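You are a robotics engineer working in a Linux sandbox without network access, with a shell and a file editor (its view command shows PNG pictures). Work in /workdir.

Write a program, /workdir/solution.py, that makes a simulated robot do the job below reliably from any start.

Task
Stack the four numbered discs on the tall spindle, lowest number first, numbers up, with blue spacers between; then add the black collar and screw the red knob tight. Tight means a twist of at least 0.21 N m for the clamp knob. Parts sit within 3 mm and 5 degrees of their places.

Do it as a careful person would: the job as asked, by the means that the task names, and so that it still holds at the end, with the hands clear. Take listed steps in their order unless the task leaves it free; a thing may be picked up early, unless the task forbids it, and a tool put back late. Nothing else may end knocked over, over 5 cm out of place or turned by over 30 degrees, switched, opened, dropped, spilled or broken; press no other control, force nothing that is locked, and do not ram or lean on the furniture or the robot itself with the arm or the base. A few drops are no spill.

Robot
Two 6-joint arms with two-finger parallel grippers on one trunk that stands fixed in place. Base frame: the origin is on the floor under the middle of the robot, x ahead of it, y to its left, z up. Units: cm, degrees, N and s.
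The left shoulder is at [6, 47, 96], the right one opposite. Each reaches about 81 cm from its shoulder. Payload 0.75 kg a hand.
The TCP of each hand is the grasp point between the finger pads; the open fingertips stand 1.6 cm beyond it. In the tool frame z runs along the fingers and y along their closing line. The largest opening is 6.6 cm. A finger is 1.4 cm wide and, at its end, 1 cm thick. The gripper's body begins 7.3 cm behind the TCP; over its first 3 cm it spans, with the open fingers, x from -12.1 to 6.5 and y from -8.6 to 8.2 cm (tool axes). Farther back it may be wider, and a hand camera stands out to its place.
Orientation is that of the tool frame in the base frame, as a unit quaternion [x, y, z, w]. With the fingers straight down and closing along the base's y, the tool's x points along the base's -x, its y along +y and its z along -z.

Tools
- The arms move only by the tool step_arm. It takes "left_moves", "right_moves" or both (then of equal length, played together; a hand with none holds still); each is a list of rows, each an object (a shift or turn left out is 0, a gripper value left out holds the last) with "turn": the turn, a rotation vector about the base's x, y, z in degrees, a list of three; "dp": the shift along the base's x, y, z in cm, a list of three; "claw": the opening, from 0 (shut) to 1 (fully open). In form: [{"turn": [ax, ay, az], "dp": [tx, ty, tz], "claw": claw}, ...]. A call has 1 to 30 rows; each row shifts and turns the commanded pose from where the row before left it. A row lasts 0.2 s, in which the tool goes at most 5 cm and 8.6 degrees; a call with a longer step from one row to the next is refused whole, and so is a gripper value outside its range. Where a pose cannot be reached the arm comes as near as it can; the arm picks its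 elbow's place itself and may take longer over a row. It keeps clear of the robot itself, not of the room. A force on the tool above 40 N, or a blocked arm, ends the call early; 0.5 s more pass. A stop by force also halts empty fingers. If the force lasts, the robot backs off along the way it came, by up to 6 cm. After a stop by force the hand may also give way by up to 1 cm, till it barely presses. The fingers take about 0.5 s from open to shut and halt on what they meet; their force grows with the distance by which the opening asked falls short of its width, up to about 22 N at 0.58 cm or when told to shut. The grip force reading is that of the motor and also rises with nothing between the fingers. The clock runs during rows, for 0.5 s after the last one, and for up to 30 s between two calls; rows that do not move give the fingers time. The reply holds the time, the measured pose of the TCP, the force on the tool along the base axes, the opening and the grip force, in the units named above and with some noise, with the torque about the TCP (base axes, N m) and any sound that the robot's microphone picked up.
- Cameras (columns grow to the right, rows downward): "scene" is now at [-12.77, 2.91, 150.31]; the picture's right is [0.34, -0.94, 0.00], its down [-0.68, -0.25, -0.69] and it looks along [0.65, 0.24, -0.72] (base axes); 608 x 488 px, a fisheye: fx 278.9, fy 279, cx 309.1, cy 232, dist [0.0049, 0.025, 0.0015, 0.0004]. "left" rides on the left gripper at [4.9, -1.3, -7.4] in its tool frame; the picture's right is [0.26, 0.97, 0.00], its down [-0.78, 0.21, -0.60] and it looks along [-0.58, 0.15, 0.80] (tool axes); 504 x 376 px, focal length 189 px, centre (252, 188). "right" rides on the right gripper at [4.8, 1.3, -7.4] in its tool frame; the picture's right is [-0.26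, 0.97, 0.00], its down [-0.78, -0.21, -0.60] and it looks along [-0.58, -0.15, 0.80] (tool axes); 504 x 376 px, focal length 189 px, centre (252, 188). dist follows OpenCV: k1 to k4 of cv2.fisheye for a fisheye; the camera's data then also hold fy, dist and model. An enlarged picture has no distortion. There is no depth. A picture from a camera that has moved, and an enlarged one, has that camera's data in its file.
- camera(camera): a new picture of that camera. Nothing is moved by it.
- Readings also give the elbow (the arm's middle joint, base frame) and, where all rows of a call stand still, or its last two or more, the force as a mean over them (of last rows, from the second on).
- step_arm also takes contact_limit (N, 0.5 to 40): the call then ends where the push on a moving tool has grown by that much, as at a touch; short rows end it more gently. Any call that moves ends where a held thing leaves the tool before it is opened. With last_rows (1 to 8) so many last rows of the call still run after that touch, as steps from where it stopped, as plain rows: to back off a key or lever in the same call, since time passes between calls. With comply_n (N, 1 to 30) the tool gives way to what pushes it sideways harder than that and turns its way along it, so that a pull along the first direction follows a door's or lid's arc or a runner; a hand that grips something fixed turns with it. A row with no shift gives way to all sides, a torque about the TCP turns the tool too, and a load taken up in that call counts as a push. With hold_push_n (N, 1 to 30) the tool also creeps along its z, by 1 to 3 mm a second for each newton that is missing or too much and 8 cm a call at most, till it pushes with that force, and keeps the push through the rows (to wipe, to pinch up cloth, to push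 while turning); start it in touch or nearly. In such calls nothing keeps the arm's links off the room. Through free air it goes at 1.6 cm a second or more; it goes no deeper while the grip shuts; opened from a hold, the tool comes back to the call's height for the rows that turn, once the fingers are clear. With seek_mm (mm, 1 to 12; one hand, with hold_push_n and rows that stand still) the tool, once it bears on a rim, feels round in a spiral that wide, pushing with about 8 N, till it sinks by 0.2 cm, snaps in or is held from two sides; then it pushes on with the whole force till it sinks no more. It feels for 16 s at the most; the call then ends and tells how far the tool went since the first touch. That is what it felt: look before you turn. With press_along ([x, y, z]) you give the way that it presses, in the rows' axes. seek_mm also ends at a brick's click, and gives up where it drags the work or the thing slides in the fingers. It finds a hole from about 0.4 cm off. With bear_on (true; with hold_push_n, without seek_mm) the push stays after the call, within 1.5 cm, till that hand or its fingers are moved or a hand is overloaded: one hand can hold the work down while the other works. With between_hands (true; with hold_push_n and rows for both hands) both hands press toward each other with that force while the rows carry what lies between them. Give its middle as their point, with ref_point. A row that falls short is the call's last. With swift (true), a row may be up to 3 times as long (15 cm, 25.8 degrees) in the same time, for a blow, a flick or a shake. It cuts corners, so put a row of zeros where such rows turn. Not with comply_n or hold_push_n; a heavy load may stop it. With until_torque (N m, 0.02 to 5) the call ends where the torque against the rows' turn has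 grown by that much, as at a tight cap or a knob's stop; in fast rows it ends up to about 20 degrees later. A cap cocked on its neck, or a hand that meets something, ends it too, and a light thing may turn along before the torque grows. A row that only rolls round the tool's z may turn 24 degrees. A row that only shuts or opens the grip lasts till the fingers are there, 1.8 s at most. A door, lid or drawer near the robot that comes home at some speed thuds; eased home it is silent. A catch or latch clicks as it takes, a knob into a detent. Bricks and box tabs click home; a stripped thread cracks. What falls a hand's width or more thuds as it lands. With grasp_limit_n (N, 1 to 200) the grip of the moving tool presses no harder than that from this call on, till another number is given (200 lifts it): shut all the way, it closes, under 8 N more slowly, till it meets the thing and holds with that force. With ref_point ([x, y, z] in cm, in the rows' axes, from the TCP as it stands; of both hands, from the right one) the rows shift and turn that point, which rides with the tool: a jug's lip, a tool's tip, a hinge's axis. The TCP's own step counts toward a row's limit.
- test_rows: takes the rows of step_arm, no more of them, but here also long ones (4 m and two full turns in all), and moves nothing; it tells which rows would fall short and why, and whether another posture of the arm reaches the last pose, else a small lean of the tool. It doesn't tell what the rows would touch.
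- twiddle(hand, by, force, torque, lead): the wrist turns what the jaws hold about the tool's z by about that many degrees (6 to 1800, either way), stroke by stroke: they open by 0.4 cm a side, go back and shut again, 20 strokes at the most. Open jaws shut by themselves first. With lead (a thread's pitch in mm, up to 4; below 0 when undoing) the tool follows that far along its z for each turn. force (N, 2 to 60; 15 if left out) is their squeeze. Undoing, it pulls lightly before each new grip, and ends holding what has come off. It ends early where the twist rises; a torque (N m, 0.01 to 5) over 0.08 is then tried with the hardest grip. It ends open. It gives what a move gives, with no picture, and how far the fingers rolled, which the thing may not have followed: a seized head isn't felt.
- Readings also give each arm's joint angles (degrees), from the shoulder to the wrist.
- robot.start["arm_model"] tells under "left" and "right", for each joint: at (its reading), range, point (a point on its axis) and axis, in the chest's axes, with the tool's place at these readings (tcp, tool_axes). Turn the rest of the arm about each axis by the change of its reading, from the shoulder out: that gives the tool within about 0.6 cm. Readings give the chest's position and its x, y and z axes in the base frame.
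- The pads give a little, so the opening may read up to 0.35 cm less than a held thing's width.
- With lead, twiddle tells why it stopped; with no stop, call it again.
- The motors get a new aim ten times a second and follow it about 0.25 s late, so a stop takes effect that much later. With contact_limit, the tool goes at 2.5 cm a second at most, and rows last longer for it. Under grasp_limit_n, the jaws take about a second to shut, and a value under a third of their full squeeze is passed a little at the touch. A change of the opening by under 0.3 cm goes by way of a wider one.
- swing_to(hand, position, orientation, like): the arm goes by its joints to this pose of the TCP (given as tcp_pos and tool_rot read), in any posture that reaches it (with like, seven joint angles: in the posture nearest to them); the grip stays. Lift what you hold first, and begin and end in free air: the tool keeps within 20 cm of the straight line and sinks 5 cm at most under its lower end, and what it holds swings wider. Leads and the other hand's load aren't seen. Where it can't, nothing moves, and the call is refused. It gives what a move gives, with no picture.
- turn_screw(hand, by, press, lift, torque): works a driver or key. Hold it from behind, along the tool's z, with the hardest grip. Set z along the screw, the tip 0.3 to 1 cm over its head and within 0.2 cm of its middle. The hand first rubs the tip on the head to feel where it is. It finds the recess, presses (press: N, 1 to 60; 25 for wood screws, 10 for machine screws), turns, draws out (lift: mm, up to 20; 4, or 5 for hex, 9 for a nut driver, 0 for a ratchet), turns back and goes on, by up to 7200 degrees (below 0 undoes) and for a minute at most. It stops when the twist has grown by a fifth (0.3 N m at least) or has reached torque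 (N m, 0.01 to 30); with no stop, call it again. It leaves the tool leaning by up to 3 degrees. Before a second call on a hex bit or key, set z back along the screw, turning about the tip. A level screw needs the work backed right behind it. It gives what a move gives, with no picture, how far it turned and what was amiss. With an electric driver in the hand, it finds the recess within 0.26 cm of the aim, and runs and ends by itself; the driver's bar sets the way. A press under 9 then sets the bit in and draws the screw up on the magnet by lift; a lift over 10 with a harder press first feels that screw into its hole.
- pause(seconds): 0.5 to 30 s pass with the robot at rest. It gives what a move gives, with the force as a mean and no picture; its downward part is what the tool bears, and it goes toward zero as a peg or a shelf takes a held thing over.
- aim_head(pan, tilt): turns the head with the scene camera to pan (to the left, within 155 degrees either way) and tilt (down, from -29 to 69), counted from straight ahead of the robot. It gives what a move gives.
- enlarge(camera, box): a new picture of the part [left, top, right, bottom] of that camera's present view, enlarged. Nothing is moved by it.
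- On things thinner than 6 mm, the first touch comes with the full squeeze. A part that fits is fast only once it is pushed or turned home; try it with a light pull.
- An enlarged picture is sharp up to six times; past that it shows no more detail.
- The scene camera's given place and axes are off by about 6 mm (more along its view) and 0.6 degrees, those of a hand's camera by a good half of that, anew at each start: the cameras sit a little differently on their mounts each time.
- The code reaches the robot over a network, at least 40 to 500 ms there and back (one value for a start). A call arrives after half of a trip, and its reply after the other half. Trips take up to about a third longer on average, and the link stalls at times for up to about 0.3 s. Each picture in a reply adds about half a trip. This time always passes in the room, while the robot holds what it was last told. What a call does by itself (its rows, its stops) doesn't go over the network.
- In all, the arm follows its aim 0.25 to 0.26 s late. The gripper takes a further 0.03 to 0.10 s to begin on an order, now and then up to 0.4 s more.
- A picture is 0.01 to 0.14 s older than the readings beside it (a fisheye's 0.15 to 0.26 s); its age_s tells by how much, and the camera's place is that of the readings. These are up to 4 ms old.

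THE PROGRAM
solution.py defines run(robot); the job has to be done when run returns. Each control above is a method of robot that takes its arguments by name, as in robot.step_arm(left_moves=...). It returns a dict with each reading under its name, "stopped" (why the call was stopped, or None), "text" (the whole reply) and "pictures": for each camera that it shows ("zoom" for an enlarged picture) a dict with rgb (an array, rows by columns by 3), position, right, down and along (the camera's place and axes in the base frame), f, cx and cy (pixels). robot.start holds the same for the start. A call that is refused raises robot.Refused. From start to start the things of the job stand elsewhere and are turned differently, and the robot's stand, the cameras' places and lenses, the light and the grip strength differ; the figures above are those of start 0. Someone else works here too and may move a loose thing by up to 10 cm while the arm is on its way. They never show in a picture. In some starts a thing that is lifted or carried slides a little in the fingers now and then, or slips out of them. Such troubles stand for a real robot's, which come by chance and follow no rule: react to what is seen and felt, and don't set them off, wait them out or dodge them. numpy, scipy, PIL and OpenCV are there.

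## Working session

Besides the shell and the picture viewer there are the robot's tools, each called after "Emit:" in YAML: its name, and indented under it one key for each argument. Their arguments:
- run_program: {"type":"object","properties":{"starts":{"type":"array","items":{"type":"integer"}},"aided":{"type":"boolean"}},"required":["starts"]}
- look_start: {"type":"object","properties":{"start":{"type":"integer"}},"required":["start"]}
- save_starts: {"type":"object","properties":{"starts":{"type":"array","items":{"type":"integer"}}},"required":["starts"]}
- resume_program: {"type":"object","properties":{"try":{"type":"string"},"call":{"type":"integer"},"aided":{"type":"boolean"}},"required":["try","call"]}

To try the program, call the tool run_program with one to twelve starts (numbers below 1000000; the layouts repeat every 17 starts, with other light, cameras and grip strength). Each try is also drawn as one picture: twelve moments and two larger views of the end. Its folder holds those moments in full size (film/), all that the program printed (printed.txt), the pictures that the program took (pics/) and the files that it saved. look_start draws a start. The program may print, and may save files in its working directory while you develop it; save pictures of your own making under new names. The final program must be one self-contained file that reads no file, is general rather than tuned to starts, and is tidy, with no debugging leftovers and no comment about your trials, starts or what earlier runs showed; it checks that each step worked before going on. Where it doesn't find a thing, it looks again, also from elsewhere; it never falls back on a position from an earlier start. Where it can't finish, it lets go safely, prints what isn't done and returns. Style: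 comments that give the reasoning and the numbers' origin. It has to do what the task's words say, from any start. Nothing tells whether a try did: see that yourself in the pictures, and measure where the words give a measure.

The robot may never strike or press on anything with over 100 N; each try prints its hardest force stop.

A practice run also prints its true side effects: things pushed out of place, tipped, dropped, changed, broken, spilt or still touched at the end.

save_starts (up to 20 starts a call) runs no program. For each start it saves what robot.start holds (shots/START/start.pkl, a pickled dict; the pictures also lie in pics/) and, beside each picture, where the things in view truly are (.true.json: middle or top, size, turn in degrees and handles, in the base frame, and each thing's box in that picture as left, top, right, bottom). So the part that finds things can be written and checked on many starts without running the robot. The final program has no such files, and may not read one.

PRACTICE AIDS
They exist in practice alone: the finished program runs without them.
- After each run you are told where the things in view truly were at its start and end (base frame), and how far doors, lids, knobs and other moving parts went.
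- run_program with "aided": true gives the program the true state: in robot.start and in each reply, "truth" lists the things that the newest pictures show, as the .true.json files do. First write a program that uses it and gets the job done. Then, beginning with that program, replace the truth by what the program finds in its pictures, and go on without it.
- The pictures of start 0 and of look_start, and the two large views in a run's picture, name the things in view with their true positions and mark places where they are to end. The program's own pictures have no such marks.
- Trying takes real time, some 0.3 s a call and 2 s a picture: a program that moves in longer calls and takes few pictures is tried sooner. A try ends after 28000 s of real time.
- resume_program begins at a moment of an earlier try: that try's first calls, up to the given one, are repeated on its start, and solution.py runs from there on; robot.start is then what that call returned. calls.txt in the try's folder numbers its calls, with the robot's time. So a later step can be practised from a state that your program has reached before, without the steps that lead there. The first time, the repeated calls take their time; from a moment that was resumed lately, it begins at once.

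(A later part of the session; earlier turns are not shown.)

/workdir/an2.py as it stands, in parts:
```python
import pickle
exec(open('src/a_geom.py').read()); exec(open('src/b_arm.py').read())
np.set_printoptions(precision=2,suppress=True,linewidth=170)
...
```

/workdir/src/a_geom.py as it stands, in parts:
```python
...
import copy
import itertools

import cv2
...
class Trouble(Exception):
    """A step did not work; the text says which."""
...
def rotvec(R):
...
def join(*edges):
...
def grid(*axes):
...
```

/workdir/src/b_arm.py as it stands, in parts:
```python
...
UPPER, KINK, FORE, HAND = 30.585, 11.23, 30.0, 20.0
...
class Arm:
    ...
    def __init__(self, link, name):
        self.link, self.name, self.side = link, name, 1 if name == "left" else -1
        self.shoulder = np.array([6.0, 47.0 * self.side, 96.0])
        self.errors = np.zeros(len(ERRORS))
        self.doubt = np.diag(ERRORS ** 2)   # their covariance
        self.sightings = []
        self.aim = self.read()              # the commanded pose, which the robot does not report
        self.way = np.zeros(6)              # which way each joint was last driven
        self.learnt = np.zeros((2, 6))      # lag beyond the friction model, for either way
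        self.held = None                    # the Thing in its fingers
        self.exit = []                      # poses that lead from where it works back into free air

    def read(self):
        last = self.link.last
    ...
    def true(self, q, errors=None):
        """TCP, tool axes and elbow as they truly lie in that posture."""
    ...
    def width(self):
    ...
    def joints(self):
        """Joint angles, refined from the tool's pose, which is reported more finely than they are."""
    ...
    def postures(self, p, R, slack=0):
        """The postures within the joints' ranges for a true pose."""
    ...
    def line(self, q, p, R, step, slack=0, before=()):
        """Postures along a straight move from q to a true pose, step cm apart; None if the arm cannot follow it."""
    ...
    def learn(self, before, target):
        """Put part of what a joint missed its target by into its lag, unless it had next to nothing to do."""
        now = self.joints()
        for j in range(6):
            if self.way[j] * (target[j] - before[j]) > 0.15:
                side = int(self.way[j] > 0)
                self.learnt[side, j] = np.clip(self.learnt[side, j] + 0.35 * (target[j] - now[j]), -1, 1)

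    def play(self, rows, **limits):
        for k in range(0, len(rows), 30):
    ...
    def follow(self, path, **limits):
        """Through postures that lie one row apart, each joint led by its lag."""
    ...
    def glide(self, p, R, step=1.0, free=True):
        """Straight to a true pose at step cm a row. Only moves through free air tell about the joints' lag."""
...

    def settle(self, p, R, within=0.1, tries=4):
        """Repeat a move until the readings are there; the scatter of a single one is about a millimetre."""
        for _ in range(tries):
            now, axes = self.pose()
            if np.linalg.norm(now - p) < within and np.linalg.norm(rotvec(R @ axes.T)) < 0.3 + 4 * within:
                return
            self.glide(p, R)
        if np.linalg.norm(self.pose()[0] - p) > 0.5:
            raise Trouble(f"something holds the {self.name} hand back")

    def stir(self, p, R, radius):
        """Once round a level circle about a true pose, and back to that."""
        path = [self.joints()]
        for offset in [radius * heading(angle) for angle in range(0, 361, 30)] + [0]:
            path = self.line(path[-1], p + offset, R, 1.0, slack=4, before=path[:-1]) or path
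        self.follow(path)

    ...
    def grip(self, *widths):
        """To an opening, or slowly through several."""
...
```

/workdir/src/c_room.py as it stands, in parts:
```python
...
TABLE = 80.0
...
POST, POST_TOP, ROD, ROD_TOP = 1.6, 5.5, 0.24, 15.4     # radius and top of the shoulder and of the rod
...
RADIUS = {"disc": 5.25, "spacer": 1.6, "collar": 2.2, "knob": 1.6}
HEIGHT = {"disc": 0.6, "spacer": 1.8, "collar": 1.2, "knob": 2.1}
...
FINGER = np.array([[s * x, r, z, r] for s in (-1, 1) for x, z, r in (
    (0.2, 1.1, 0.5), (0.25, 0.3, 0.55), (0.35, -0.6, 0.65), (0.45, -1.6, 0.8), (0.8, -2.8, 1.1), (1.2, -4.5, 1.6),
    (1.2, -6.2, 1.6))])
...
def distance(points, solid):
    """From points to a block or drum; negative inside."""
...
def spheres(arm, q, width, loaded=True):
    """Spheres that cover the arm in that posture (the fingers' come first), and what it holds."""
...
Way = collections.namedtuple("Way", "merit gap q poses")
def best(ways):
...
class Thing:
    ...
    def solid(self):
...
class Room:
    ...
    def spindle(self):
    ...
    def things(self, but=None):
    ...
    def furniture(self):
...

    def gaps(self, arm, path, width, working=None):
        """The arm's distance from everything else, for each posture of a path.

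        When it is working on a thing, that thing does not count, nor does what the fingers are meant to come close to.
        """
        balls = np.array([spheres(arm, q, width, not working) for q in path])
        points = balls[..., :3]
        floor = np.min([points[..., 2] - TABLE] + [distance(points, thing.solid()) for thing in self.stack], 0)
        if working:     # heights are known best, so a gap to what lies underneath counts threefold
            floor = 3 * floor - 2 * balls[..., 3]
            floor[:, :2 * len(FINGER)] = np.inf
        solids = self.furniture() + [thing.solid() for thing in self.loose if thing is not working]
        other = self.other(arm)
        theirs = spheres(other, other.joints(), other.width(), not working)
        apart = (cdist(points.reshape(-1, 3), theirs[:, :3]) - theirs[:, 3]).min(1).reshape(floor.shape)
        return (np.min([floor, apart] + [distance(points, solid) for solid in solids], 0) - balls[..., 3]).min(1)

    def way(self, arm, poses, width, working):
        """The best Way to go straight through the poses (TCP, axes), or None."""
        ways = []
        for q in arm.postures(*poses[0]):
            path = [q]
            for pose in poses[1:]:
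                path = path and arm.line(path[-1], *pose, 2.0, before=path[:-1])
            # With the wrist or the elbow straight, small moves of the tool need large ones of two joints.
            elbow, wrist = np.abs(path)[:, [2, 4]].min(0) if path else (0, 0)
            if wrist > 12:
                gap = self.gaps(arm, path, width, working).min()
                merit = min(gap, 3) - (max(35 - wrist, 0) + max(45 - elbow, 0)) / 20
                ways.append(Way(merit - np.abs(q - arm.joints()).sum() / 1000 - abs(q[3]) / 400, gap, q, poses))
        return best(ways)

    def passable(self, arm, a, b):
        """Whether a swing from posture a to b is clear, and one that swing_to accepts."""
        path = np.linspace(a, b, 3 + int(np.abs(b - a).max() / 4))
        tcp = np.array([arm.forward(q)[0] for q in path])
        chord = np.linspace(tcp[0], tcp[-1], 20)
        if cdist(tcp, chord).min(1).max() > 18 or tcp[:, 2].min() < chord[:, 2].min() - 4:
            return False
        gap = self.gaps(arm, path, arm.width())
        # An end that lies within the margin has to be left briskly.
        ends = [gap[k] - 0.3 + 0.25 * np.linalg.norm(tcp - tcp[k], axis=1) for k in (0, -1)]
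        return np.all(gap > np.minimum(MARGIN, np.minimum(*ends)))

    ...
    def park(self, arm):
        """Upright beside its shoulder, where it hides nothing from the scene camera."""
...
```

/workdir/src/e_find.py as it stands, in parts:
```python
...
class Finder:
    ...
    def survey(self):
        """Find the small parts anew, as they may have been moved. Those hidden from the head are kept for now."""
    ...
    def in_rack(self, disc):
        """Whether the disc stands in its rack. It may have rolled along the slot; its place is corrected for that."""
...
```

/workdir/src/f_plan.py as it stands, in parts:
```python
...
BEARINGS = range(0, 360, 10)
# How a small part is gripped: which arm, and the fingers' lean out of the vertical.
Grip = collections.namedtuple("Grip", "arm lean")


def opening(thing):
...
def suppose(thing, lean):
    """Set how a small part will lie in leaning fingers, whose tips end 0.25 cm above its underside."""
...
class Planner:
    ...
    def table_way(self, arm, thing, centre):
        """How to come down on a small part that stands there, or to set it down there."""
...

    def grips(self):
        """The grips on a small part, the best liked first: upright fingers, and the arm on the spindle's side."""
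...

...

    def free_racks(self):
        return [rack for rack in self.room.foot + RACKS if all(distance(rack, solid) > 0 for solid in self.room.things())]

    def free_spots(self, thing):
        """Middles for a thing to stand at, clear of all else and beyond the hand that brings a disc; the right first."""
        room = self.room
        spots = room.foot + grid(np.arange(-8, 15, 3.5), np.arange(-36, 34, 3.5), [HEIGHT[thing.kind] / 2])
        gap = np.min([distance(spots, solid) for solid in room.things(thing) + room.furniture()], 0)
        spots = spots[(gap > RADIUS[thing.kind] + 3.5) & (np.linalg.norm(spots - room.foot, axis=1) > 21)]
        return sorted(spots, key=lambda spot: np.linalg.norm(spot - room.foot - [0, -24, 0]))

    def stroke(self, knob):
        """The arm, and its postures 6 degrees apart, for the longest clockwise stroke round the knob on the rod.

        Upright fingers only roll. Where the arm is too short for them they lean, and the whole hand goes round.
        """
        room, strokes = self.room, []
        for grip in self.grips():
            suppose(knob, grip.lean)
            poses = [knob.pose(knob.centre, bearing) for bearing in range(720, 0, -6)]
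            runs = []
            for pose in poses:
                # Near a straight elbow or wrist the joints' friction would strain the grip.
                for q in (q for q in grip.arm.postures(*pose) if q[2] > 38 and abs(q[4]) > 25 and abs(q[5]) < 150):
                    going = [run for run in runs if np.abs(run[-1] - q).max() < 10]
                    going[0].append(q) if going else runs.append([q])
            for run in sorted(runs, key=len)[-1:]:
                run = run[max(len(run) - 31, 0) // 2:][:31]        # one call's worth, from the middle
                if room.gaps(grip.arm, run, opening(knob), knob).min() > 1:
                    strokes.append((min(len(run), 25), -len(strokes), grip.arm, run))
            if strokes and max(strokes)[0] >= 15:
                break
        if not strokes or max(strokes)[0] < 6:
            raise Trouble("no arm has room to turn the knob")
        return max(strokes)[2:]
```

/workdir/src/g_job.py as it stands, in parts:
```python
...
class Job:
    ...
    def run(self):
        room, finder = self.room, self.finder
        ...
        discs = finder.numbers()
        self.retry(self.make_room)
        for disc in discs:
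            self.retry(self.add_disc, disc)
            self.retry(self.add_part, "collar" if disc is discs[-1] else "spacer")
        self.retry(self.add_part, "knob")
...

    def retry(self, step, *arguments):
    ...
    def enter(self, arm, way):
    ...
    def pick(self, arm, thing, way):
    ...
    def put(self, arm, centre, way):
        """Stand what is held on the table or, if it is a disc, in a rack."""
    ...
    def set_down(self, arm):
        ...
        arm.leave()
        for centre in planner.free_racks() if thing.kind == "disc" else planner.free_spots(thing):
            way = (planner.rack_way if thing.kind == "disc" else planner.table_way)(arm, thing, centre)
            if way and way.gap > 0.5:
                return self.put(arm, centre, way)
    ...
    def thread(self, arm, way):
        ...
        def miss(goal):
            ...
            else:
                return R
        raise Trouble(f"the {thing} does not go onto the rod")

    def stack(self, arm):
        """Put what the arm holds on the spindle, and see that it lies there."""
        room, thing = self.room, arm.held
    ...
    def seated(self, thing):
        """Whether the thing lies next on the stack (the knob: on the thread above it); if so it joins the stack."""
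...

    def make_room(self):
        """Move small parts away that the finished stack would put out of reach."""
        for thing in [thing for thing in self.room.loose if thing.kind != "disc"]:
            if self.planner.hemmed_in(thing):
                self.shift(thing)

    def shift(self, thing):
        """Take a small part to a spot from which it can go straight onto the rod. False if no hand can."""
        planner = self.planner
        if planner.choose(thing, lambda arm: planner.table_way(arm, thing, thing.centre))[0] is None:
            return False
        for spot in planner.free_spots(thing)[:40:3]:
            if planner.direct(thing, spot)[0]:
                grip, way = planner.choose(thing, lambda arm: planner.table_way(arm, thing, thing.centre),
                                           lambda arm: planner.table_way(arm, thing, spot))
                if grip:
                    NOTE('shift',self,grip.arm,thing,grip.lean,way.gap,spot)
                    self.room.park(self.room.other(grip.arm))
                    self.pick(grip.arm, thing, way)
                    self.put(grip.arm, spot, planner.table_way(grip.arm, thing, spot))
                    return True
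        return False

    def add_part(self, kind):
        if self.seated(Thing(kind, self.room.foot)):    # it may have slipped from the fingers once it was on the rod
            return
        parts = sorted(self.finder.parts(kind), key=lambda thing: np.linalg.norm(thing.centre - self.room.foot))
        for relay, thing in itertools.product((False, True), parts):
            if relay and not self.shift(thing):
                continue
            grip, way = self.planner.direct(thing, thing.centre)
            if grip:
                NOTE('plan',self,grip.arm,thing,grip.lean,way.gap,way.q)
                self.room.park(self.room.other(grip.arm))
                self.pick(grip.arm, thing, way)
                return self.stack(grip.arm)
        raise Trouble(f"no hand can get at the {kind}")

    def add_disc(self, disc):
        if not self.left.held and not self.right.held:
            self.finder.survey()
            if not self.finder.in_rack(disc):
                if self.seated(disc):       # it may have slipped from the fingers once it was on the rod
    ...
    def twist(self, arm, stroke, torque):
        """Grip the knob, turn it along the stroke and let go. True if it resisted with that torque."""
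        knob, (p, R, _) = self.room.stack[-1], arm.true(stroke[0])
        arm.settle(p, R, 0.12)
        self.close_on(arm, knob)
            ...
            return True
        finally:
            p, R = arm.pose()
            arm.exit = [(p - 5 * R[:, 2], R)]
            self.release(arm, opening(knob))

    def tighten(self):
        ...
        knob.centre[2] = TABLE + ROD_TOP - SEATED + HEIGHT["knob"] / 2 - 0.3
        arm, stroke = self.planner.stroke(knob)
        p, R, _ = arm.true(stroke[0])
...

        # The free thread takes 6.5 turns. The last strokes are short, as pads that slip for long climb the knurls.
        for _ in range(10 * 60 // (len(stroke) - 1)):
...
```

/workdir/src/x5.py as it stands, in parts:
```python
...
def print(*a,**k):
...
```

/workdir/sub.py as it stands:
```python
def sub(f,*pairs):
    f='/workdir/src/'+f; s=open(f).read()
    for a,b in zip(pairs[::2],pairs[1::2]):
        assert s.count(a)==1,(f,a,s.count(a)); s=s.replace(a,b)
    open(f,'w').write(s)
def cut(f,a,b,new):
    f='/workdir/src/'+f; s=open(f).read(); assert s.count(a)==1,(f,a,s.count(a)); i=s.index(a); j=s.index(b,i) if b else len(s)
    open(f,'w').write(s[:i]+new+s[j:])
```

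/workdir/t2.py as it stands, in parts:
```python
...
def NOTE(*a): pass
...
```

```bash
cd /workdir && python3 - <<'E'
import re
rows=[];
for l in open('runs/025_start68/log.txt'):
    w=l.replace('[',' ').replace(']',' ').split()[1:]
    if w[0] in('q0','swing'):
        if rows:
            for k,n in((0,'cmd'),(2,'sh '),(3,'el '),(4,'wr ')): print(n,' '.join('%5.2f'%float(r[k]) for r in rows))
        rows=[]; print(l.strip()[:150])
    else: rows.append(w)
for k,n in((0,'cmd'),(2,'sh '),(3,'el '),(4,'wr ')): print(n,' '.join('%5.2f'%float(r[k]) for r in rows))
E
```

```text
7/4 q0 [ 25.  35.  39.  10.  84. -42.] mid [ 0.   -1.42 -0.36  0.03  0.05  0.  ] [ 57.46 -19.16 106.98]
7/4 swing 0 joint 2
cmd  0.00  0.30  0.60  0.90  1.20  1.50  1.20  0.90  0.60  0.30  0.00 -0.30 -0.60 -0.90 -1.20 -1.50 -1.20 -0.90 -0.60 -0.30  0.00
sh   0.46  0.50  0.52  0.43  0.48  0.59  0.34  0.40  0.35  0.37  0.48  0.50  0.34  0.37  0.30  0.33  0.50  0.30  0.32  0.22  0.29
el  -0.50  0.49  0.71  1.39  1.64  1.67  1.29  1.08  0.28  0.24 -0.28 -0.71 -1.04 -1.12 -1.41 -1.35 -0.38 -0.68 -0.29  0.53 -0.43
wr   0.33 -0.10 -0.32 -0.44 -0.38  0.04  0.11  0.10  0.48  0.02  0.45  0.39  0.63  0.24  0.34 -0.21 -0.66 -0.05 -0.31 -0.28  0.36
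24/25 swing 1 joint 2
cmd  0.00  0.30  0.60  0.90  1.20  1.50  1.20  0.90  0.60  0.30  0.00 -0.30 -0.60 -0.90 -1.20 -1.50 -1.20 -0.90 -0.60 -0.30  0.00
sh   0.29  0.23  0.25  0.24  0.21  0.16  0.18  0.25  0.35  0.17  0.29  0.31  0.33  0.17  0.25  0.18  0.19  0.20  0.20  0.16  0.18
el  -0.49  0.22  0.26  1.11  1.32  1.55  1.48  0.45  0.00  0.51  0.23  0.15 -0.90 -1.13 -1.23 -1.11 -1.11 -1.13 -0.57 -0.49  0.18
wr   0.40  0.00  0.07 -0.20  0.10 -0.20 -0.02  0.70  0.83 -0.22  0.18  0.14  0.58  0.58  0.15  0.11 -0.02  0.34 -0.12 -0.05 -0.24
40/46 swing 0 joint 1
cmd  0.00  0.60  1.20  1.80  2.40  3.00  2.40  1.80  1.20  0.60  0.00 -0.60 -1.20 -1.80 -2.40 -3.00 -2.40 -1.80 -1.20 -0.60  0.00
sh   0.18  0.17  0.59  0.82  0.96  1.55  1.73  1.68  1.54  1.64  0.94  0.75 -0.01 -1.14 -1.25 -1.76 -1.70 -1.78 -1.82 -1.81 -1.29
el   0.17 -0.51 -0.53  0.03  0.62  0.90 -0.20 -0.32  0.19 -0.04  0.31 -0.50 -0.15  0.80  0.16  0.00 -0.11  0.03  0.20  0.42  0.39
wr  -0.22  0.55  0.65  0.20 -0.37 -0.43  0.48  0.63  0.03  0.38 -0.11  0.80  0.36 -0.43  0.22  0.16  0.10  0.17 -0.07 -0.30 -0.28
59/69 q0 [ 25.  40.  28.  10.  84. -42.] mid [ 0.   -1.46 -0.36  0.03  0.05  0.  ] [ 59.83 -18.13 108.56]
59/69 swing 0 joint 2
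cmd  0.00  0.30  0.60  0.90  1.20  1.50  1.20  0.90  0.60  0.30  0.00 -0.30 -0.60 -0.90 -1.20 -1.50 -1.20 -0.90 -0.60 -0.30  0.00
sh   0.20  0.21  0.40  0.19  0.33  0.28  0.26  0.22  0.06  0.23  0.26  0.23  0.29  0.00  0.56  0.26 -0.02  0.25  0.48 -0.03  0.33
el   0.52  1.58  0.96  0.67  0.95  1.31 -0.40 -1.10 -0.52 -1.77 -1.24  0.02  0.02 -0.93 -2.64 -2.25 -1.79 -1.35 -1.80  0.16 -0.87
wr  -0.13 -0.83  0.12  0.57  0.27  0.31  1.31  1.38  0.82  1.41  0.95 -0.14 -0.08  0.30  1.22  0.78  0.40  0.15  0.73 -0.36  0.68
76/90 swing 1 joint 2
cmd  0.00  0.30  0.60  0.90  1.20  1.50  1.20  0.90  0.60  0.30  0.00 -0.30 -0.60 -0.90 -1.20 -1.50 -1.20 -0.90 -0.60 -0.30  0.00
sh   0.28  0.06  0.25 -0.02  0.21  0.16  0.25  0.19 -0.03  0.04  0.22  0.09  0.07  0.05 -0.16  0.27  0.06  0.01  0.03  0.25  0.15
el  -0.76  0.61  1.35  1.60  0.59  0.88  0.65  1.41  0.91  0.70  0.16  0.26 -0.72 -0.46 -1.29 -2.24 -1.40 -0.11  0.78 -0.83 -0.74
wr   0.61 -0.04 -0.50 -0.39  0.53  0.41  0.79 -0.27  0.09 -0.24  0.21 -0.22  0.52 -0.31  0.26  0.87  0.01 -0.40 -0.87  0.34  0.58
92/111 swing 0 joint 1
cmd  0.00  0.60  1.20  1.80  2.40  3.00  2.40  1.80  1.20  0.60  0.00 -0.60 -1.20 -1.80 -2.40 -3.00 -2.40 -1.80 -1.20 -0.60  0.00
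sh   0.01  0.07  0.22  0.56  1.65  1.56  1.60  1.63  1.46  1.89  1.64  0.88  0.51 -0.25 -1.28 -2.04 -2.11 -2.08 -2.07 -1.94 -0.81
el  -0.12 -0.37  0.30  0.76 -0.15  1.64  0.42 -0.90  0.89 -0.27 -0.48 -0.11 -0.97 -0.89  0.04 -0.17 -0.38  0.15  0.11  0.71 -0.13
wr   0.23  0.53  0.10 -0.37  0.16 -1.02 -0.07  0.85 -0.40  0.44  0.51  0.33  0.84  0.81  0.00  0.22  0.31 -0.03  0.11 -0.45  0.47
112/134 q0 [ 25.  15.  70.  10.  84. -42.] mid [ 0.   -1.23 -0.36  0.03  0.05  0.  ] [ 47.17 -23.99 106.75]
112/134 swing 0 joint 2
cmd  0.00  0.30  0.60  0.90  1.20  1.50  1.20  0.90  0.60  0.30  0.00 -0.30 -0.60 -0.90 -1.20 -1.50 -1.20 -0.90 -0.60 -0.30  0.00
sh  -0.35 -0.38 -0.46 -0.43 -0.37 -0.42 -0.39 -0.41 -0.33 -0.45 -0.43 -0.45 -0.38 -0.37 -0.40 -0.33 -0.35 -0.31 -0.44 -0.30 -0.40
el   0.44  0.46  0.66  0.62  1.04  1.27  1.22  1.27  0.80  0.70  0.39 -0.04 -0.47 -0.62 -1.33 -1.69 -1.35 -1.06 -0.86 -0.59 -0.41
wr  -0.13 -0.12 -0.26  0.21  0.06 -0.08  0.05 -0.10  0.17  0.04  0.10  0.19  0.40  0.36  0.50  0.67  0.12  0.02  0.06  0.04  0.28
128/155 swing 1 joint 2
cmd  0.00  0.30  0.60  0.90  1.20  1.50  1.20  0.90  0.60  0.30  0.00 -0.30 -0.60 -0.90 -1.20 -1.50 -1.20 -0.90 -0.60 -0.30  0.00
sh  -0.43 -0.34 -0.40 -0.40 -0.39 -0.42 -0.36 -0.41 -0.33 -0.42 -0.41 -0.42 -0.30 -0.29 -0.42 -0.32 -0.33 -0.37 -0.35 -0.34 -0.44
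el  -0.35  0.05  0.41  0.67  0.84  1.48  1.41  1.37  0.57  0.48  0.19  0.13 -0.62 -0.91 -0.97 -1.35 -1.31 -0.77 -0.45 -0.13  0.06
wr   0.25  0.10 -0.08 -0.10  0.03 -0.08  0.03  0.02  0.48  0.33  0.40  0.09  0.34  0.41  0.24  0.33  0.05 -0.20 -0.31 -0.29  0.18
145/176 swing 0 joint 1
cmd  0.00  0.60  1.20  1.80  2.40  3.00  2.40  1.80  1.20  0.60  0.00 -0.60 -1.20 -1.80 -2.40 -3.00 -2.40 -1.80 -1.20 -0.60  0.00
sh  -0.44 -0.33 -0.08  0.87  1.48  1.91  2.14  2.16  2.20  1.92  1.20  0.53 -0.21 -1.13 -1.38 -1.87 -1.97 -1.97 -2.04 -1.88 -1.20
el   0.06 -0.03  0.07  0.03  0.01  0.14  0.21  0.16  0.07  0.04  0.06 -0.01  0.10  0.21  0.32  0.22  0.29  0.32  0.44  0.33  0.26
wr   0.18 -0.18 -0.21  0.09  0.05 -0.17 -0.00  0.02  0.09  0.14  0.20  0.20 -0.01 -0.14 -0.09  0.15 -0.29 -0.32 -0.37 -0.28 -0.00
```

```bash
cd /workdir; python3 - <<'E'
import re,glob
for d in sorted(glob.glob('runs/02[34]_*')+glob.glob('runs/019_*')):
    s='';on=0
    for l in open(d+'/log.txt'):
        w=l.replace('[',' ').replace(']',' ').replace('(',' ').replace(',',' ').split()
        if len(w)<4: continue
        if w[1]=='closed' and w[3]=='knob' and not on: z0=w[-1]
        if w[1]=='rod' and w[3]=='knob': on=1; s+=f'{w[2][0]} el{float(w[9]):.0f} z{z0} '
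        if on and w[1]=='in_hand': s+=f'[{w[2][0]} {w[3]} {w[5]}] '
        if on and w[1]=='cross': s+=f'X{w[-1]} '
        if on and w[1]=='step': s+=('~' if 'stir' in l else '')+w[-1]+' '
        if on and w[1]=='seated': s+='=> '+w[-1]; break
    if s: print(d[5:].replace('_start','/'),s)
E
```

```text
019/52 r el95 z0.7 [T -0.01 0.79] X0.25 -0.03 -0.29 -0.43 -0.52 -0.52 => 0.003
019/53 r el75 z0.83 [T -0. 0.93] X0.09 -0.06 -0.11 -0.18 [T -0.01 0.88] X0.22 0.12 -0.1 -0.42 -0.44 -0.45 => 0.014
019/57 r el52 z0.86 [T 0.12 0.79] X0.28 0.05 -0.04 -0.1 [T 0.08 0.8] X-0.04 -0.15 -0.39 -0.39 -0.39 -0.43 => -0.014
023/60 r el75 z0.99 [T 0.23 1.06] X0.43 -0.14 -0.34 => 0.021
023/61 l el56 z0.97 [T -0.01 0.87] X-0.01 0.22 0.33 ~0.27 ~0.29 ~0.26 ~0.27 [T 0.05 0.85] X0.18 0.16 0.06 -0.35 => 0.034
023/62 r el95 z0.67 [T 0.04 0.78] X0.21 0.19 -0.2 -0.28 -0.49 => 0.02
023/63 r el96 z0.76 [T -0.06 0.79] X0.11 0.13 -0.12 -0.24 -0.32 -0.47 => 0.013
023/65 r el56 z0.97 [T 0.17 0.89] X0.23 -0.13 -0.17 -0.17 -0.36 => 0.039
023/67 r el76 z0.77 [T 0.19 0.73] X0.15 0.12 -0.02 -0.14 -0.4 => -0.004
023/68 r el37 z0.9 [T -0. 0.87] X-0.06 -0.2 0.22 ~-0.43 => 0.028
023/72 r el76 z0.77 [T -0.02 0.67] X0.24 0.22 -0.23 -0.37 => 0.078
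023/73 r el45 z0.6 [T -0.05 0.62] X0.1 0.1 -0.26 -0.14 -0.16 -0.43 => 0.047
024/64 r el46 z1.04 [T 0.05 0.94] X0.05 -0.14 -0.35 => 0.049
024/66 l el29 z0.97 [T 0.02 0.7] X-0.08 -0.22 1.19 ~-0.27 -0.23 -0.24 -0.21 ~-0.24 ~-0.24 
024/68 r el37 z0.83 [T 0.14 0.84] X0.28 0.33 0.06 -0.05 -0.15 -0.45 => 0.059
024/71 r el64 z0.72 [T 0.05 0.74] X0.24 -0.09 -0.42 => 0.015
024/74 r el53 z0.7 [T -0.03 1.52] X-0.1 0.39 ~0.17 0.17 -0.22 -0.33 => 0.029
024/75 r el71 z0.87 [T -0.07 1.01] X0.12 0.05 0.04 -0.19 -0.28 -0.55 => 0.005
024/76 r el78 z0.62 [T 0.21 0.55] X0.29 -0.03 -0.05 -0.08 -0.1 -0.42 => 0.024
024/78 l el55 z1. [T -0. 0.66] X0.06 0.03 0.03 -0.01 -0.03 ~-0.22 -0.22 ~-0.22 ~-0.23 ~-0.23 [T -0.09 0.79] X0.33 0.03 -0.05 -0.4 => 0.063
024/79 r el95 z0.69 [T 0.15 0.72] X0.19 -0.13 -0.25 -0.28 -0.44 => -0.01
024/80 r el96 z0.84 [T -0.11 0.98] X0.18 -0.02 -0.07 -0.14 -0.18 -0.22 ~-0.57 => 0.026
024/85 r el37 z0.99 [T 0.07 0.95] X0.08 -0.04 -0.04 -0.02 -0.35 => 0.04
```

```bash
cd /workdir && python3 - <<'E'
import re,glob,numpy as np,collections
T=collections.defaultdict(list)
for d in sorted(glob.glob('runs/02[34]_*')+glob.glob('runs/019_*')):
    c=None
    for l in open(d+'/log.txt'):
        w=l.replace('[',' ').replace(']',' ').replace('(',' ').replace(',',' ').split()
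        if len(w)<4: continue
        if w[1]=='plan' and w[3]!='disc': lean=w[4]
        if w[1]=='shift': lean=w[4]
        if w[1]=='closed': c=(w[2],w[3],np.array(w[-3:],float))
        if w[1]=='in_hand' and c and w[2]=='True':
            dd=np.array(w[3:6],float)-c[2]
            T[(c[1],c[0][0],lean if c[1]!='disc' else '')].append('%.2f,%.2f'%(dd[0],dd[2])); c=None
for k in sorted(T): print(k,' '.join(T[k]).replace('0.','.'))
E
```

```text
('collar', 'l', '15') -.10,-.02 .01,-.02
('collar', 'r', '-30') .08,-.56
('collar', 'r', '0') -.04,.11 -.05,.03 -.04,.04 -.14,-.03 -.01,.05 .09,-.10 -.07,-.03 -.01,.03 .02,.02 -.05,.03
('collar', 'r', '15') .08,.02 .07,-.39 -.03,-.19 -.15,.31 -.05,-.02 .02,-.02 -.05,.09 -.06,.03
('disc', 'r', '') -.06,.05 .36,.07 .00,.02 -.10,-.13 -.08,-.03 .06,.18 -.06,-.06 -.16,-.12 -.15,.00 -.41,-.25 -.09,-.02 -.31,-.01 -.12,-.09 -.22,.02 -.15,-.03 -.31,-.05 -.33,-.23 -.11,-.18 .25,-.04 -.30,.05 .38,.08 .09,-.05 -.03,.00 -.10,-.07 .01,-.06 .05,-.04 .04,.05 -.03,-.08 -.07,-.03 -.02,.03 -.12,.01 -.22,-.16 -.05,-.02 -.19,.10 -.08,-.14 -.58,-.36 -.10,-.07 -.44,-.04 -.15,-.18 -.14,-.09 -.19,-.08 -.28,-.07 -.24,.15 -.07,.25 -.41,-.02 -.28,.02 .23,.14 .23,.19 -.02,-.13 -.07,-.12 .09,.03 -.21,-.14 -.08,-.03 -.13,.30 .23,.27 -.21,.01 -.03,-.13 .05,.02 .34,.24 -.13,-.08 -.04,-.18 -.60,-.31 -.07,-.08 -.48,-.15 -.30,.22 -.12,.09 -.38,.16 -.33,.05 -.12,-.14 -.19,.11 -.08,.00 -.34,.00 .19,.08 -.16,.21 -.19,-.03 -.25,.04 -.10,-.10 -.08,-.09 -.17,-.07 -.09,-.13 .00,-.13 -.11,-.04 .04,.04 -.18,-.15 .05,-.03 -.10,-.04 -.05,-.14 -.06,.04 -.11,-.04 -.37,-.03 -.14,-.19 -.16,-.03 -.10,-.01 -.10,-.11 .02,.04 .14,.19 -.05,.16 -.17,-.06 -.41,.18 -.43,.19 -.71,-.28 -.43,.19
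('knob', 'l', '-30') .09,-.27 .03,-.34
('knob', 'l', '30') .05,-.10
('knob', 'r', '0') .02,.09 -.04,.10 .05,-.07 .04,.07 .03,.01 .01,.11 -.02,.03 .01,-.04 .08,-.10 .03,.02 -.01,.02 -.02,.82 .07,-.07 .06,.19 .12,.03 -.07,.14
('knob', 'r', '15') .10,-.03 -.08,-.10 .03,.01 -.03,-.04
('knob', 'r', '30') .02,-.08 .14,.06 .02,.04 .03,.14
('spacer', 'r', '0') -.02,.13 -.02,.05 -.03,.09 -.04,.05 -.03,.09 .06,.09 -.10,.13 -.06,.19 -.08,.08 -.06,.09 .01,.10 -.01,.07 -.06,.11 .00,.04 -.02,.05 .05,.07 -.06,.06 -.03,.02 .09,.07 .03,.03 -.09,.04 -.06,.02 .02,.10 .12,.01 .03,.00 -.04,.04 -.22,.05 .01,.06 -.01,.04 -.12,-.09 .00,.13 -.07,.13 -.01,.08 -.05,.23 -.03,.06 -.02,.06 -.07,.08 .11,.13 .00,.05 -.01,.10 -.13,.17
('spacer', 'r', '15') -.01,.22 -.02,.05 -.05,.10 -.14,.16 -.06,.11 -.01,.09 -.05,.04 -.12,.07 -.12,.02 -.02,.12 -.04,.12 -.05,.14 -.01,-.08 .02,.02 .11,.01 -.01,.13 .01,.20 -.06,.02 -.08,.12 -.12,-.05 -.13,.01 -.09,.14 -.07,.02 -.04,.10 .02,.08 .03,.09 -.02,.08 -.02,.13 .02,.05 .04,.11 -.05,.11 -.08,.03 -.06,.02 -.08,.13 -.05,-.01 -.00,-.01 -.03,.45
```

```bash
cd /workdir && cat t2.py; cat > e.py <<'E'
from sub import *
sub('b_arm.py','''        self.exit = []                      # poses that lead from where it works back into free air
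''','''        self.exit = []                      # poses that lead from where it works back into free air
        self.snags = []                     # postures in which it has run into something
''','''        now = self.joints()
        for j in range(6):
            if self.way[j] * (target[j] - before[j]) > 0.15:
                side = int(self.way[j] > 0)
                self.learnt[side, j] = np.clip(self.learnt[side, j] + 0.35 * (target[j] - now[j]), -1, 1)
''','''        now = self.joints()
        part = 0.35 * min((now[2] - KINK) / 50, 1) ** 2     # near a straight elbow a miss is mostly scatter
        for j in range(6):
            if self.way[j] * (target[j] - before[j]) > 0.15:
                side = int(self.way[j] > 0)
                self.learnt[side, j] = np.clip(self.learnt[side, j] + part * (target[j] - now[j]), -1, 1)
''','''            self.aim = self.read()
            with contextlib''','''            self.aim = self.read()
            if "force" in reply["stopped"] or "block" in reply["stopped"]:
                self.snags.append(self.joints())
            with contextlib''')
cut('b_arm.py','    def settle(','    def stir(','''    def settle(self, p, R, within=0.1):
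        """Repeat a move until the readings are there; a single one scatters by a millimetre, at full stretch by five."""
        for allowed in within + 0.1 * np.maximum(np.arange(-2, 8), 0):
            now, axes = self.pose()
            if np.linalg.norm(now - p) < min(allowed, 0.5) and np.linalg.norm(rotvec(R @ axes.T)) < 0.3 + 4 * allowed:
                return
            self.glide(p, R)
        raise Trouble(f"something holds the {self.name} hand back")

''')
cut('c_room.py','    def gaps(','    def passable(','''    def gaps(self, arm, path, width, working=None):
        """The arm's distance from everything else, for each posture of a path.

        When it is working on a thing, that thing does not count, and the fingers may come close to what lies under it.
        """
        balls = np.array([spheres(arm, q, width, not working) for q in path])
        points = balls[..., :3]
        tips = points[:, :2 * len(FINGER), 2].min()
        under = [thing for thing in self.stack if thing.centre[2] < tips and thing is not working]
        floor = np.min([points[..., 2] - TABLE] + [distance(points, thing.solid()) for thing in under], 0)
        if working:     # heights are known best, so a gap to what lies underneath counts threefold
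            floor = 3 * floor - 2 * balls[..., 3]
            floor[:, :2 * len(FINGER)] = np.inf
        solids = self.furniture() + [thing.solid() for thing in self.loose + self.stack if thing not in under + [working]]
        other = self.other(arm)
        theirs = spheres(other, other.joints(), other.width(), not working)
        apart = (cdist(points.reshape(-1, 3), theirs[:, :3]) - theirs[:, 3]).min(1).reshape(floor.shape)
        return (np.min([floor, apart] + [distance(points, solid) for solid in solids], 0) - balls[..., 3]).min(1)

    def way(self, arm, poses, width, working):
        """The best Way to go straight through the poses (TCP, axes), or None. A flawless one has a merit of about 2."""
        ways = []
        for q in arm.postures(*poses[0]):
            path = [q]
            for pose in poses[1:]:
                path = path and arm.line(path[-1], *pose, 2.0, before=path[:-1])
            # With the wrist or the elbow nearly straight, small moves of the tool need large ones of two joints. The
            # elbow scatters by 0.15 degrees when it reads 70, by 0.4 at 39 and by 0.8 at 28.
            elbow, wrist = np.abs(path)[:, [2, 4]].min(0) if path else (0, 0)
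            if wrist > 12:
                gap = self.gaps(arm, path, width, working).min()
                merit = min(gap, 1.5 + gap / 4, 2.5) - max(35 - wrist, 0) / 20 - max(55 - elbow, 0) / 12
                merit -= 1.5 * sum(np.abs(path - snag).max(1).min() < 15 for snag in arm.snags)
                ways.append(Way(merit - np.abs(q - arm.joints()).sum() / 1000 - abs(q[3]) / 400, gap, q, poses))
        return best(ways)

''')
sub('f_plan.py','''# How a small part is gripped: which arm, and the fingers' lean out of the vertical.
Grip = collections.namedtuple("Grip", "arm lean")
''','''# The fingers' leans out of the vertical on a small part. With one below 0 the camera hangs under the hand, and sees the
# part too flat to measure it as well as the rod asks for.
LEANS = (0, 15, 30, 45)
ALL_LEANS = LEANS + (-15, -30, -45)
FAIR = 0.3          # the merit of a way with 1 cm to spare and some drawback
Plan = collections.namedtuple("Plan", "merit arm lean way")
''')
cut('f_plan.py','    def grips(','    def free_racks(','''    def grips(self, leans):
        """Grips on a small part as (drawback, arm, lean); first upright fingers, and the arm on the spindle's side."""
        grips = [(max(lean / 60, -lean / 30) + 0.3 * (arm is self.room.left), arm, lean)
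                 for arm in (self.room.right, self.room.left) for lean in leans]
        return sorted(grips, key=lambda grip: grip[0])

    def choose(self, thing, leans, *planners):
        """The Plan whose grip suits all these planners best, with the first one's way; or None."""
        plan = None
        for drawback, arm, lean in self.grips(leans):
            if plan and plan.merit > 1.8 - drawback:
                break
            suppose(thing, lean)
            ways = list(itertools.takewhile(lambda way: way and way.gap > 0.2, (find(arm) for find in planners)))
            if len(ways) == len(planners):
                plan = best([plan, Plan(min(way.merit for way in ways) - drawback, arm, lean, ways[0])])
        if plan:
            suppose(thing, plan.lean)
        return plan

    def carry(self, thing, *centres):
        """The Plan to take a small part up, and to set it down at these places."""
        return self.choose(thing, ALL_LEANS, *[functools.partial(self.table_way, thing=thing, centre=centre)
                                               for centre in (thing.centre, *centres)])

    def direct(self, thing, centre):
        """The Plan to fetch a small part from there and put it straight on the rod."""
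        return self.choose(thing, LEANS, functools.partial(self.table_way, thing=thing, centre=centre),
                           functools.partial(self.rod_way, thing=thing))

    def relay(self, thing):
        """A spot from which a small part can well go onto the rod, and the Plan to take it there; or None."""
        first = self.carry(thing)
        spots = [spot for spot in self.free_spots(thing) if first and np.linalg.norm(spot - first.arm.shoulder) < 70]
        for spot in spots[:60:3]:
            onward = self.direct(thing, spot)
            plan = onward and onward.merit > FAIR and self.carry(thing, spot)
            if plan and plan.merit > min(first.merit - 0.5, FAIR):
                return spot, plan
        return None

    def hemmed_in(self, thing):
        """Whether a small part will be hard to get at once the discs have gone from the racks to the spindle."""
        if np.linalg.norm(thing.centre - self.room.foot) > 15:
            return False
        later = Planner(copy.copy(self.room))
        later.room.loose = [other for other in self.room.loose if other.kind != "disc"]
        later.room.stack = [Thing("disc", self.room.foot + (POST_TOP + 0.3 + 2.4 * k) * Z) for k in range(4)]
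        now, then = self.carry(thing), later.carry(thing)
        return now and (not then or then.merit < min(now.merit - 0.5, FAIR))

''')
cut('f_plan.py','    def free_spots(',None,'''    def free_spots(self, thing):
        """Middles for a small part to stand at, clear of all else; first those beyond the hand that brings a disc."""
        room = self.room
        spots = room.foot + grid(np.arange(-8, 15, 3.5), np.arange(-36, 34, 3.5), [HEIGHT[thing.kind] / 2])
        gap = np.min([distance(spots, solid) for solid in room.things(thing) + room.furniture()], 0)
        spots = spots[(gap > RADIUS[thing.kind] + 3.5) & (np.linalg.norm(spots - room.foot, axis=1) > 12)]
        return sorted(spots, key=lambda spot: np.linalg.norm(spot - room.foot - [0, -29, 0]))

    def stroke(self, knob):
        """The arm, its postures 6 degrees apart for a long clockwise stroke round the knob, and its way to their middle.

        Upright fingers only roll. Where the arm is too short for them they lean, and the whole hand goes round.
        """
        room, strokes = self.room, []
        for drawback, arm, lean in self.grips(ALL_LEANS):
            suppose(knob, lean)
            runs = []
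            for bearing in range(720, 0, -6):
                # Near a straight elbow or wrist the joints' scatter would strain the grip.
                for q in arm.postures(*knob.pose(knob.centre, bearing)):
                    if q[2] > 44 and abs(q[4]) > 25 and abs(q[5]) < 150:
                        going = [run for run in runs if np.abs(run[-1] - q).max() < 10]
                        going[0].append(q) if going else runs.append([q])
            for run in sorted(runs, key=len)[-1:]:
                run = run[max(len(run) - 31, 0) // 2:][:31]        # one call's worth, from the middle
                p, R, _ = arm.true(run[len(run) // 2])
                above = p - 4.5 * R[:, 2], R
                out = arm.line(run[len(run) // 2], *above, 2.0)
                gap = room.gaps(arm, run + out, opening(knob), knob).min() if out else 0
                if gap > 1 and len(run) > 6:
                    way = Way(min(len(run), 20) / 10 - drawback, gap, out[-1], [above, (p, R)])
                    strokes.append((arm, run, way))
        if not strokes:
            raise Trouble("no arm has room to turn the knob")
        return max(strokes, key=lambda stroke: stroke[2].merit)
''')
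sub('a_geom.py','import itertools\n','import functools\nimport itertools\n')
cut('g_job.py','    def make_room(','    def add_disc(','''    def make_room(self):
        """Move small parts away that the finished stack would put out of reach."""
        self.finder.survey()
        for thing in [thing for thing in self.room.loose if thing.kind != "disc"]:
            if self.planner.hemmed_in(thing):
                self.shift(thing)

    def take(self, thing, plan):
        NOTE('plan',self,plan.arm,thing,plan.lean,plan.merit,plan.way.gap,plan.way.q)
        self.room.park(self.room.other(plan.arm))
        suppose(thing, plan.lean)
        self.pick(plan.arm, thing, plan.way)

    def shift(self, thing):
        """Take a small part to a spot from which it can go straight onto the rod. False if no hand can."""
        relay = self.planner.relay(thing)
        if relay:
            spot, plan = relay
            NOTE('shift',self,plan.arm,thing,spot)
            self.take(thing, plan)
            self.put(plan.arm, spot, self.planner.table_way(plan.arm, thing, spot))
        return relay is not None

    def add_part(self, kind):
        if self.seated(Thing(kind, self.room.foot)):    # it may have slipped from the fingers once it was on the rod
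            return
        parts = sorted(self.finder.parts(kind), key=lambda thing: np.linalg.norm(thing.centre - self.room.foot))
        for thing in parts:     # the nearest first, as the growing stack hems it in
            plan = self.planner.direct(thing, thing.centre)
            if (not plan or plan.merit < FAIR) and self.shift(thing):
                plan = self.planner.direct(thing, thing.centre)
            if plan:
                self.take(thing, plan)
                return self.stack(plan.arm)
        raise Trouble(f"no hand can get at the {kind}")

''')
sub('g_job.py','''        self.retry(self.make_room)
        for disc in discs:
''','''        for disc in discs:
            self.retry(self.make_room)
''','''            self.finder.survey()
            if not self.finder.in_rack(disc):''','''            self.finder.survey()
            if not self.finder.in_rack(disc):''','planner.free_racks() if thing.kind == "disc" else planner.free_spots(thing):','[thing.home] + (planner.free_racks() if thing.kind == "disc" else planner.free_spots(thing)):',
'if way and way.gap > 0.5:','if way and way.gap > 0.2:',
'''                else:
                    break
            else:
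                return R
''','''                elif thing.kind == "knob" and miss(middle)[2] < -0.18:
                    return R    # stirred out of the countersink it would be; the rest is the error of its place in the hand
                else:
                    break
            else:
                return R
''','''        finally:
            p, R = arm.pose()
            arm.exit = [(p - 5 * R[:, 2], R)]
            self.release''','''        finally:
            self.release''','arm.settle(p, R, 0.12)','arm.settle(p, R, 0.15)')
cut('g_job.py','        arm, stroke = self.planner.stroke','        # The free thread','''        arm, stroke, way = self.planner.stroke(knob)
        NOTE('stroke',self,arm,knob,len(stroke),stroke[0],stroke[-1])
        room.park(room.other(arm))
        arm.grip(opening(knob))
        self.enter(arm, way)
        arm.glide(*way.poses[1])
        arm.exit = way.poses[::-1]

        def stroke_to(torque, degrees):
            here = min(range(len(stroke)), key=lambda k: np.abs(stroke[k] - arm.joints()).max())
            arm.follow([arm.joints()] + stroke[here::-1])
            resisted = self.twist(arm, stroke[:degrees // 6 + 1], torque)
            NOTE('twist',self,arm,knob,torque,resisted,(arm.joints()-stroke[0])[5],self.link.last[arm.name+'_gripper_force'])
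            return resisted

''')
E
python3 e.py
```

```text
exec(open('lib.py').read())
def NOTE(*a): pass
for n in (map(int,sys.argv[1:]) if sys.argv[1:] else range(17)):
    job=Job(Fake(pickle.load(open(f'/workdir/shots/{n}/start.pkl','rb')))); room=job.room; P=job.planner; S,T=truth(n); room.foot=S; t0=time.time()
    for a in(room.left,room.right): setq(a,np.array([0.0,-50,120,0,100,0]))
    discs=[Thing('disc',S+RACKS[i],0) for i in(2,1,0,3)]
    room.loose=discs+[Thing(k,c) for k,c in T if k!='disc']; out=[]
    for th in room.loose[4:]:
        if P.hemmed_in(th):
            g,w=P.choose(th,lambda arm:P.table_way(arm,th,th.centre)); out.append(f'SHIFT {th} {th.centre-S} {g and (g.arm.name[0],g.lean,round(w.gap,1))}'); th.centre=P.free_spots(th)[0]
    room.stack=[]
    def add(th):
        room.loose.remove(th); th.centre=np.r_[S[:2],room.top()+HEIGHT[th.kind]/2]; th.axis=2; room.stack.append(th)
    def part(kind):
        th=min([t for t in room.loose if t.kind==kind],key=lambda t:np.linalg.norm(t.centre-S)); g,w=P.direct(th,th.centre)
        out.append(f'{kind[:2]} '+(f'{g.arm.name[0]}{g.lean} {w.gap:.1f}/{P.rod_way(g.arm,th).gap:.1f}' if g else 'RELAY')); add(th)
    for d in discs:
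        w=P.rack_way(room.right,d); o=None if w and w.gap>2 else P.rack_way(room.left,d)
        arm,w=(room.left,o) if o and (not w or o.gap>w.gap+.7) else (room.right,w)
        p,R=w.poses[1]; d.place,d.up=(d.centre-p)@R,d.face@R; s=f'D {arm.name[0]} {w.gap:.1f} x{d.place[0]:.0f}'
        if arm is room.left:
            of=P.offer_way(d); setq(arm,of.q); tk=P.take_way(HANDOVER,-X,d); s+=f' take {tk.gap:.1f}'; p,R=tk.poses[1]; d.place,d.up=(HANDOVER-p)@R,d.face@R; setq(arm,np.array([0.0,-50,120,0,100,0]))
        r=P.rod_way(room.right,d); s+=f' rod {r.gap:.1f}@{r.poses[1][0][2]:.0f},{np.degrees(np.arctan2(*r.poses[0][1][1::-1,2])):.0f}'; out.append(s); add(d)
        part('collar' if d is discs[-1] else 'spacer')
    part('knob'); arm,st=P.stroke(room.stack[-1]); out.append(f'stroke {arm.name[0]} {6*len(st)-6} up{room.stack[-1].up[0]:.1f}')
    print(n,' | '.join(out),'%.0fs'%(time.time()-t0),flush=True)
```

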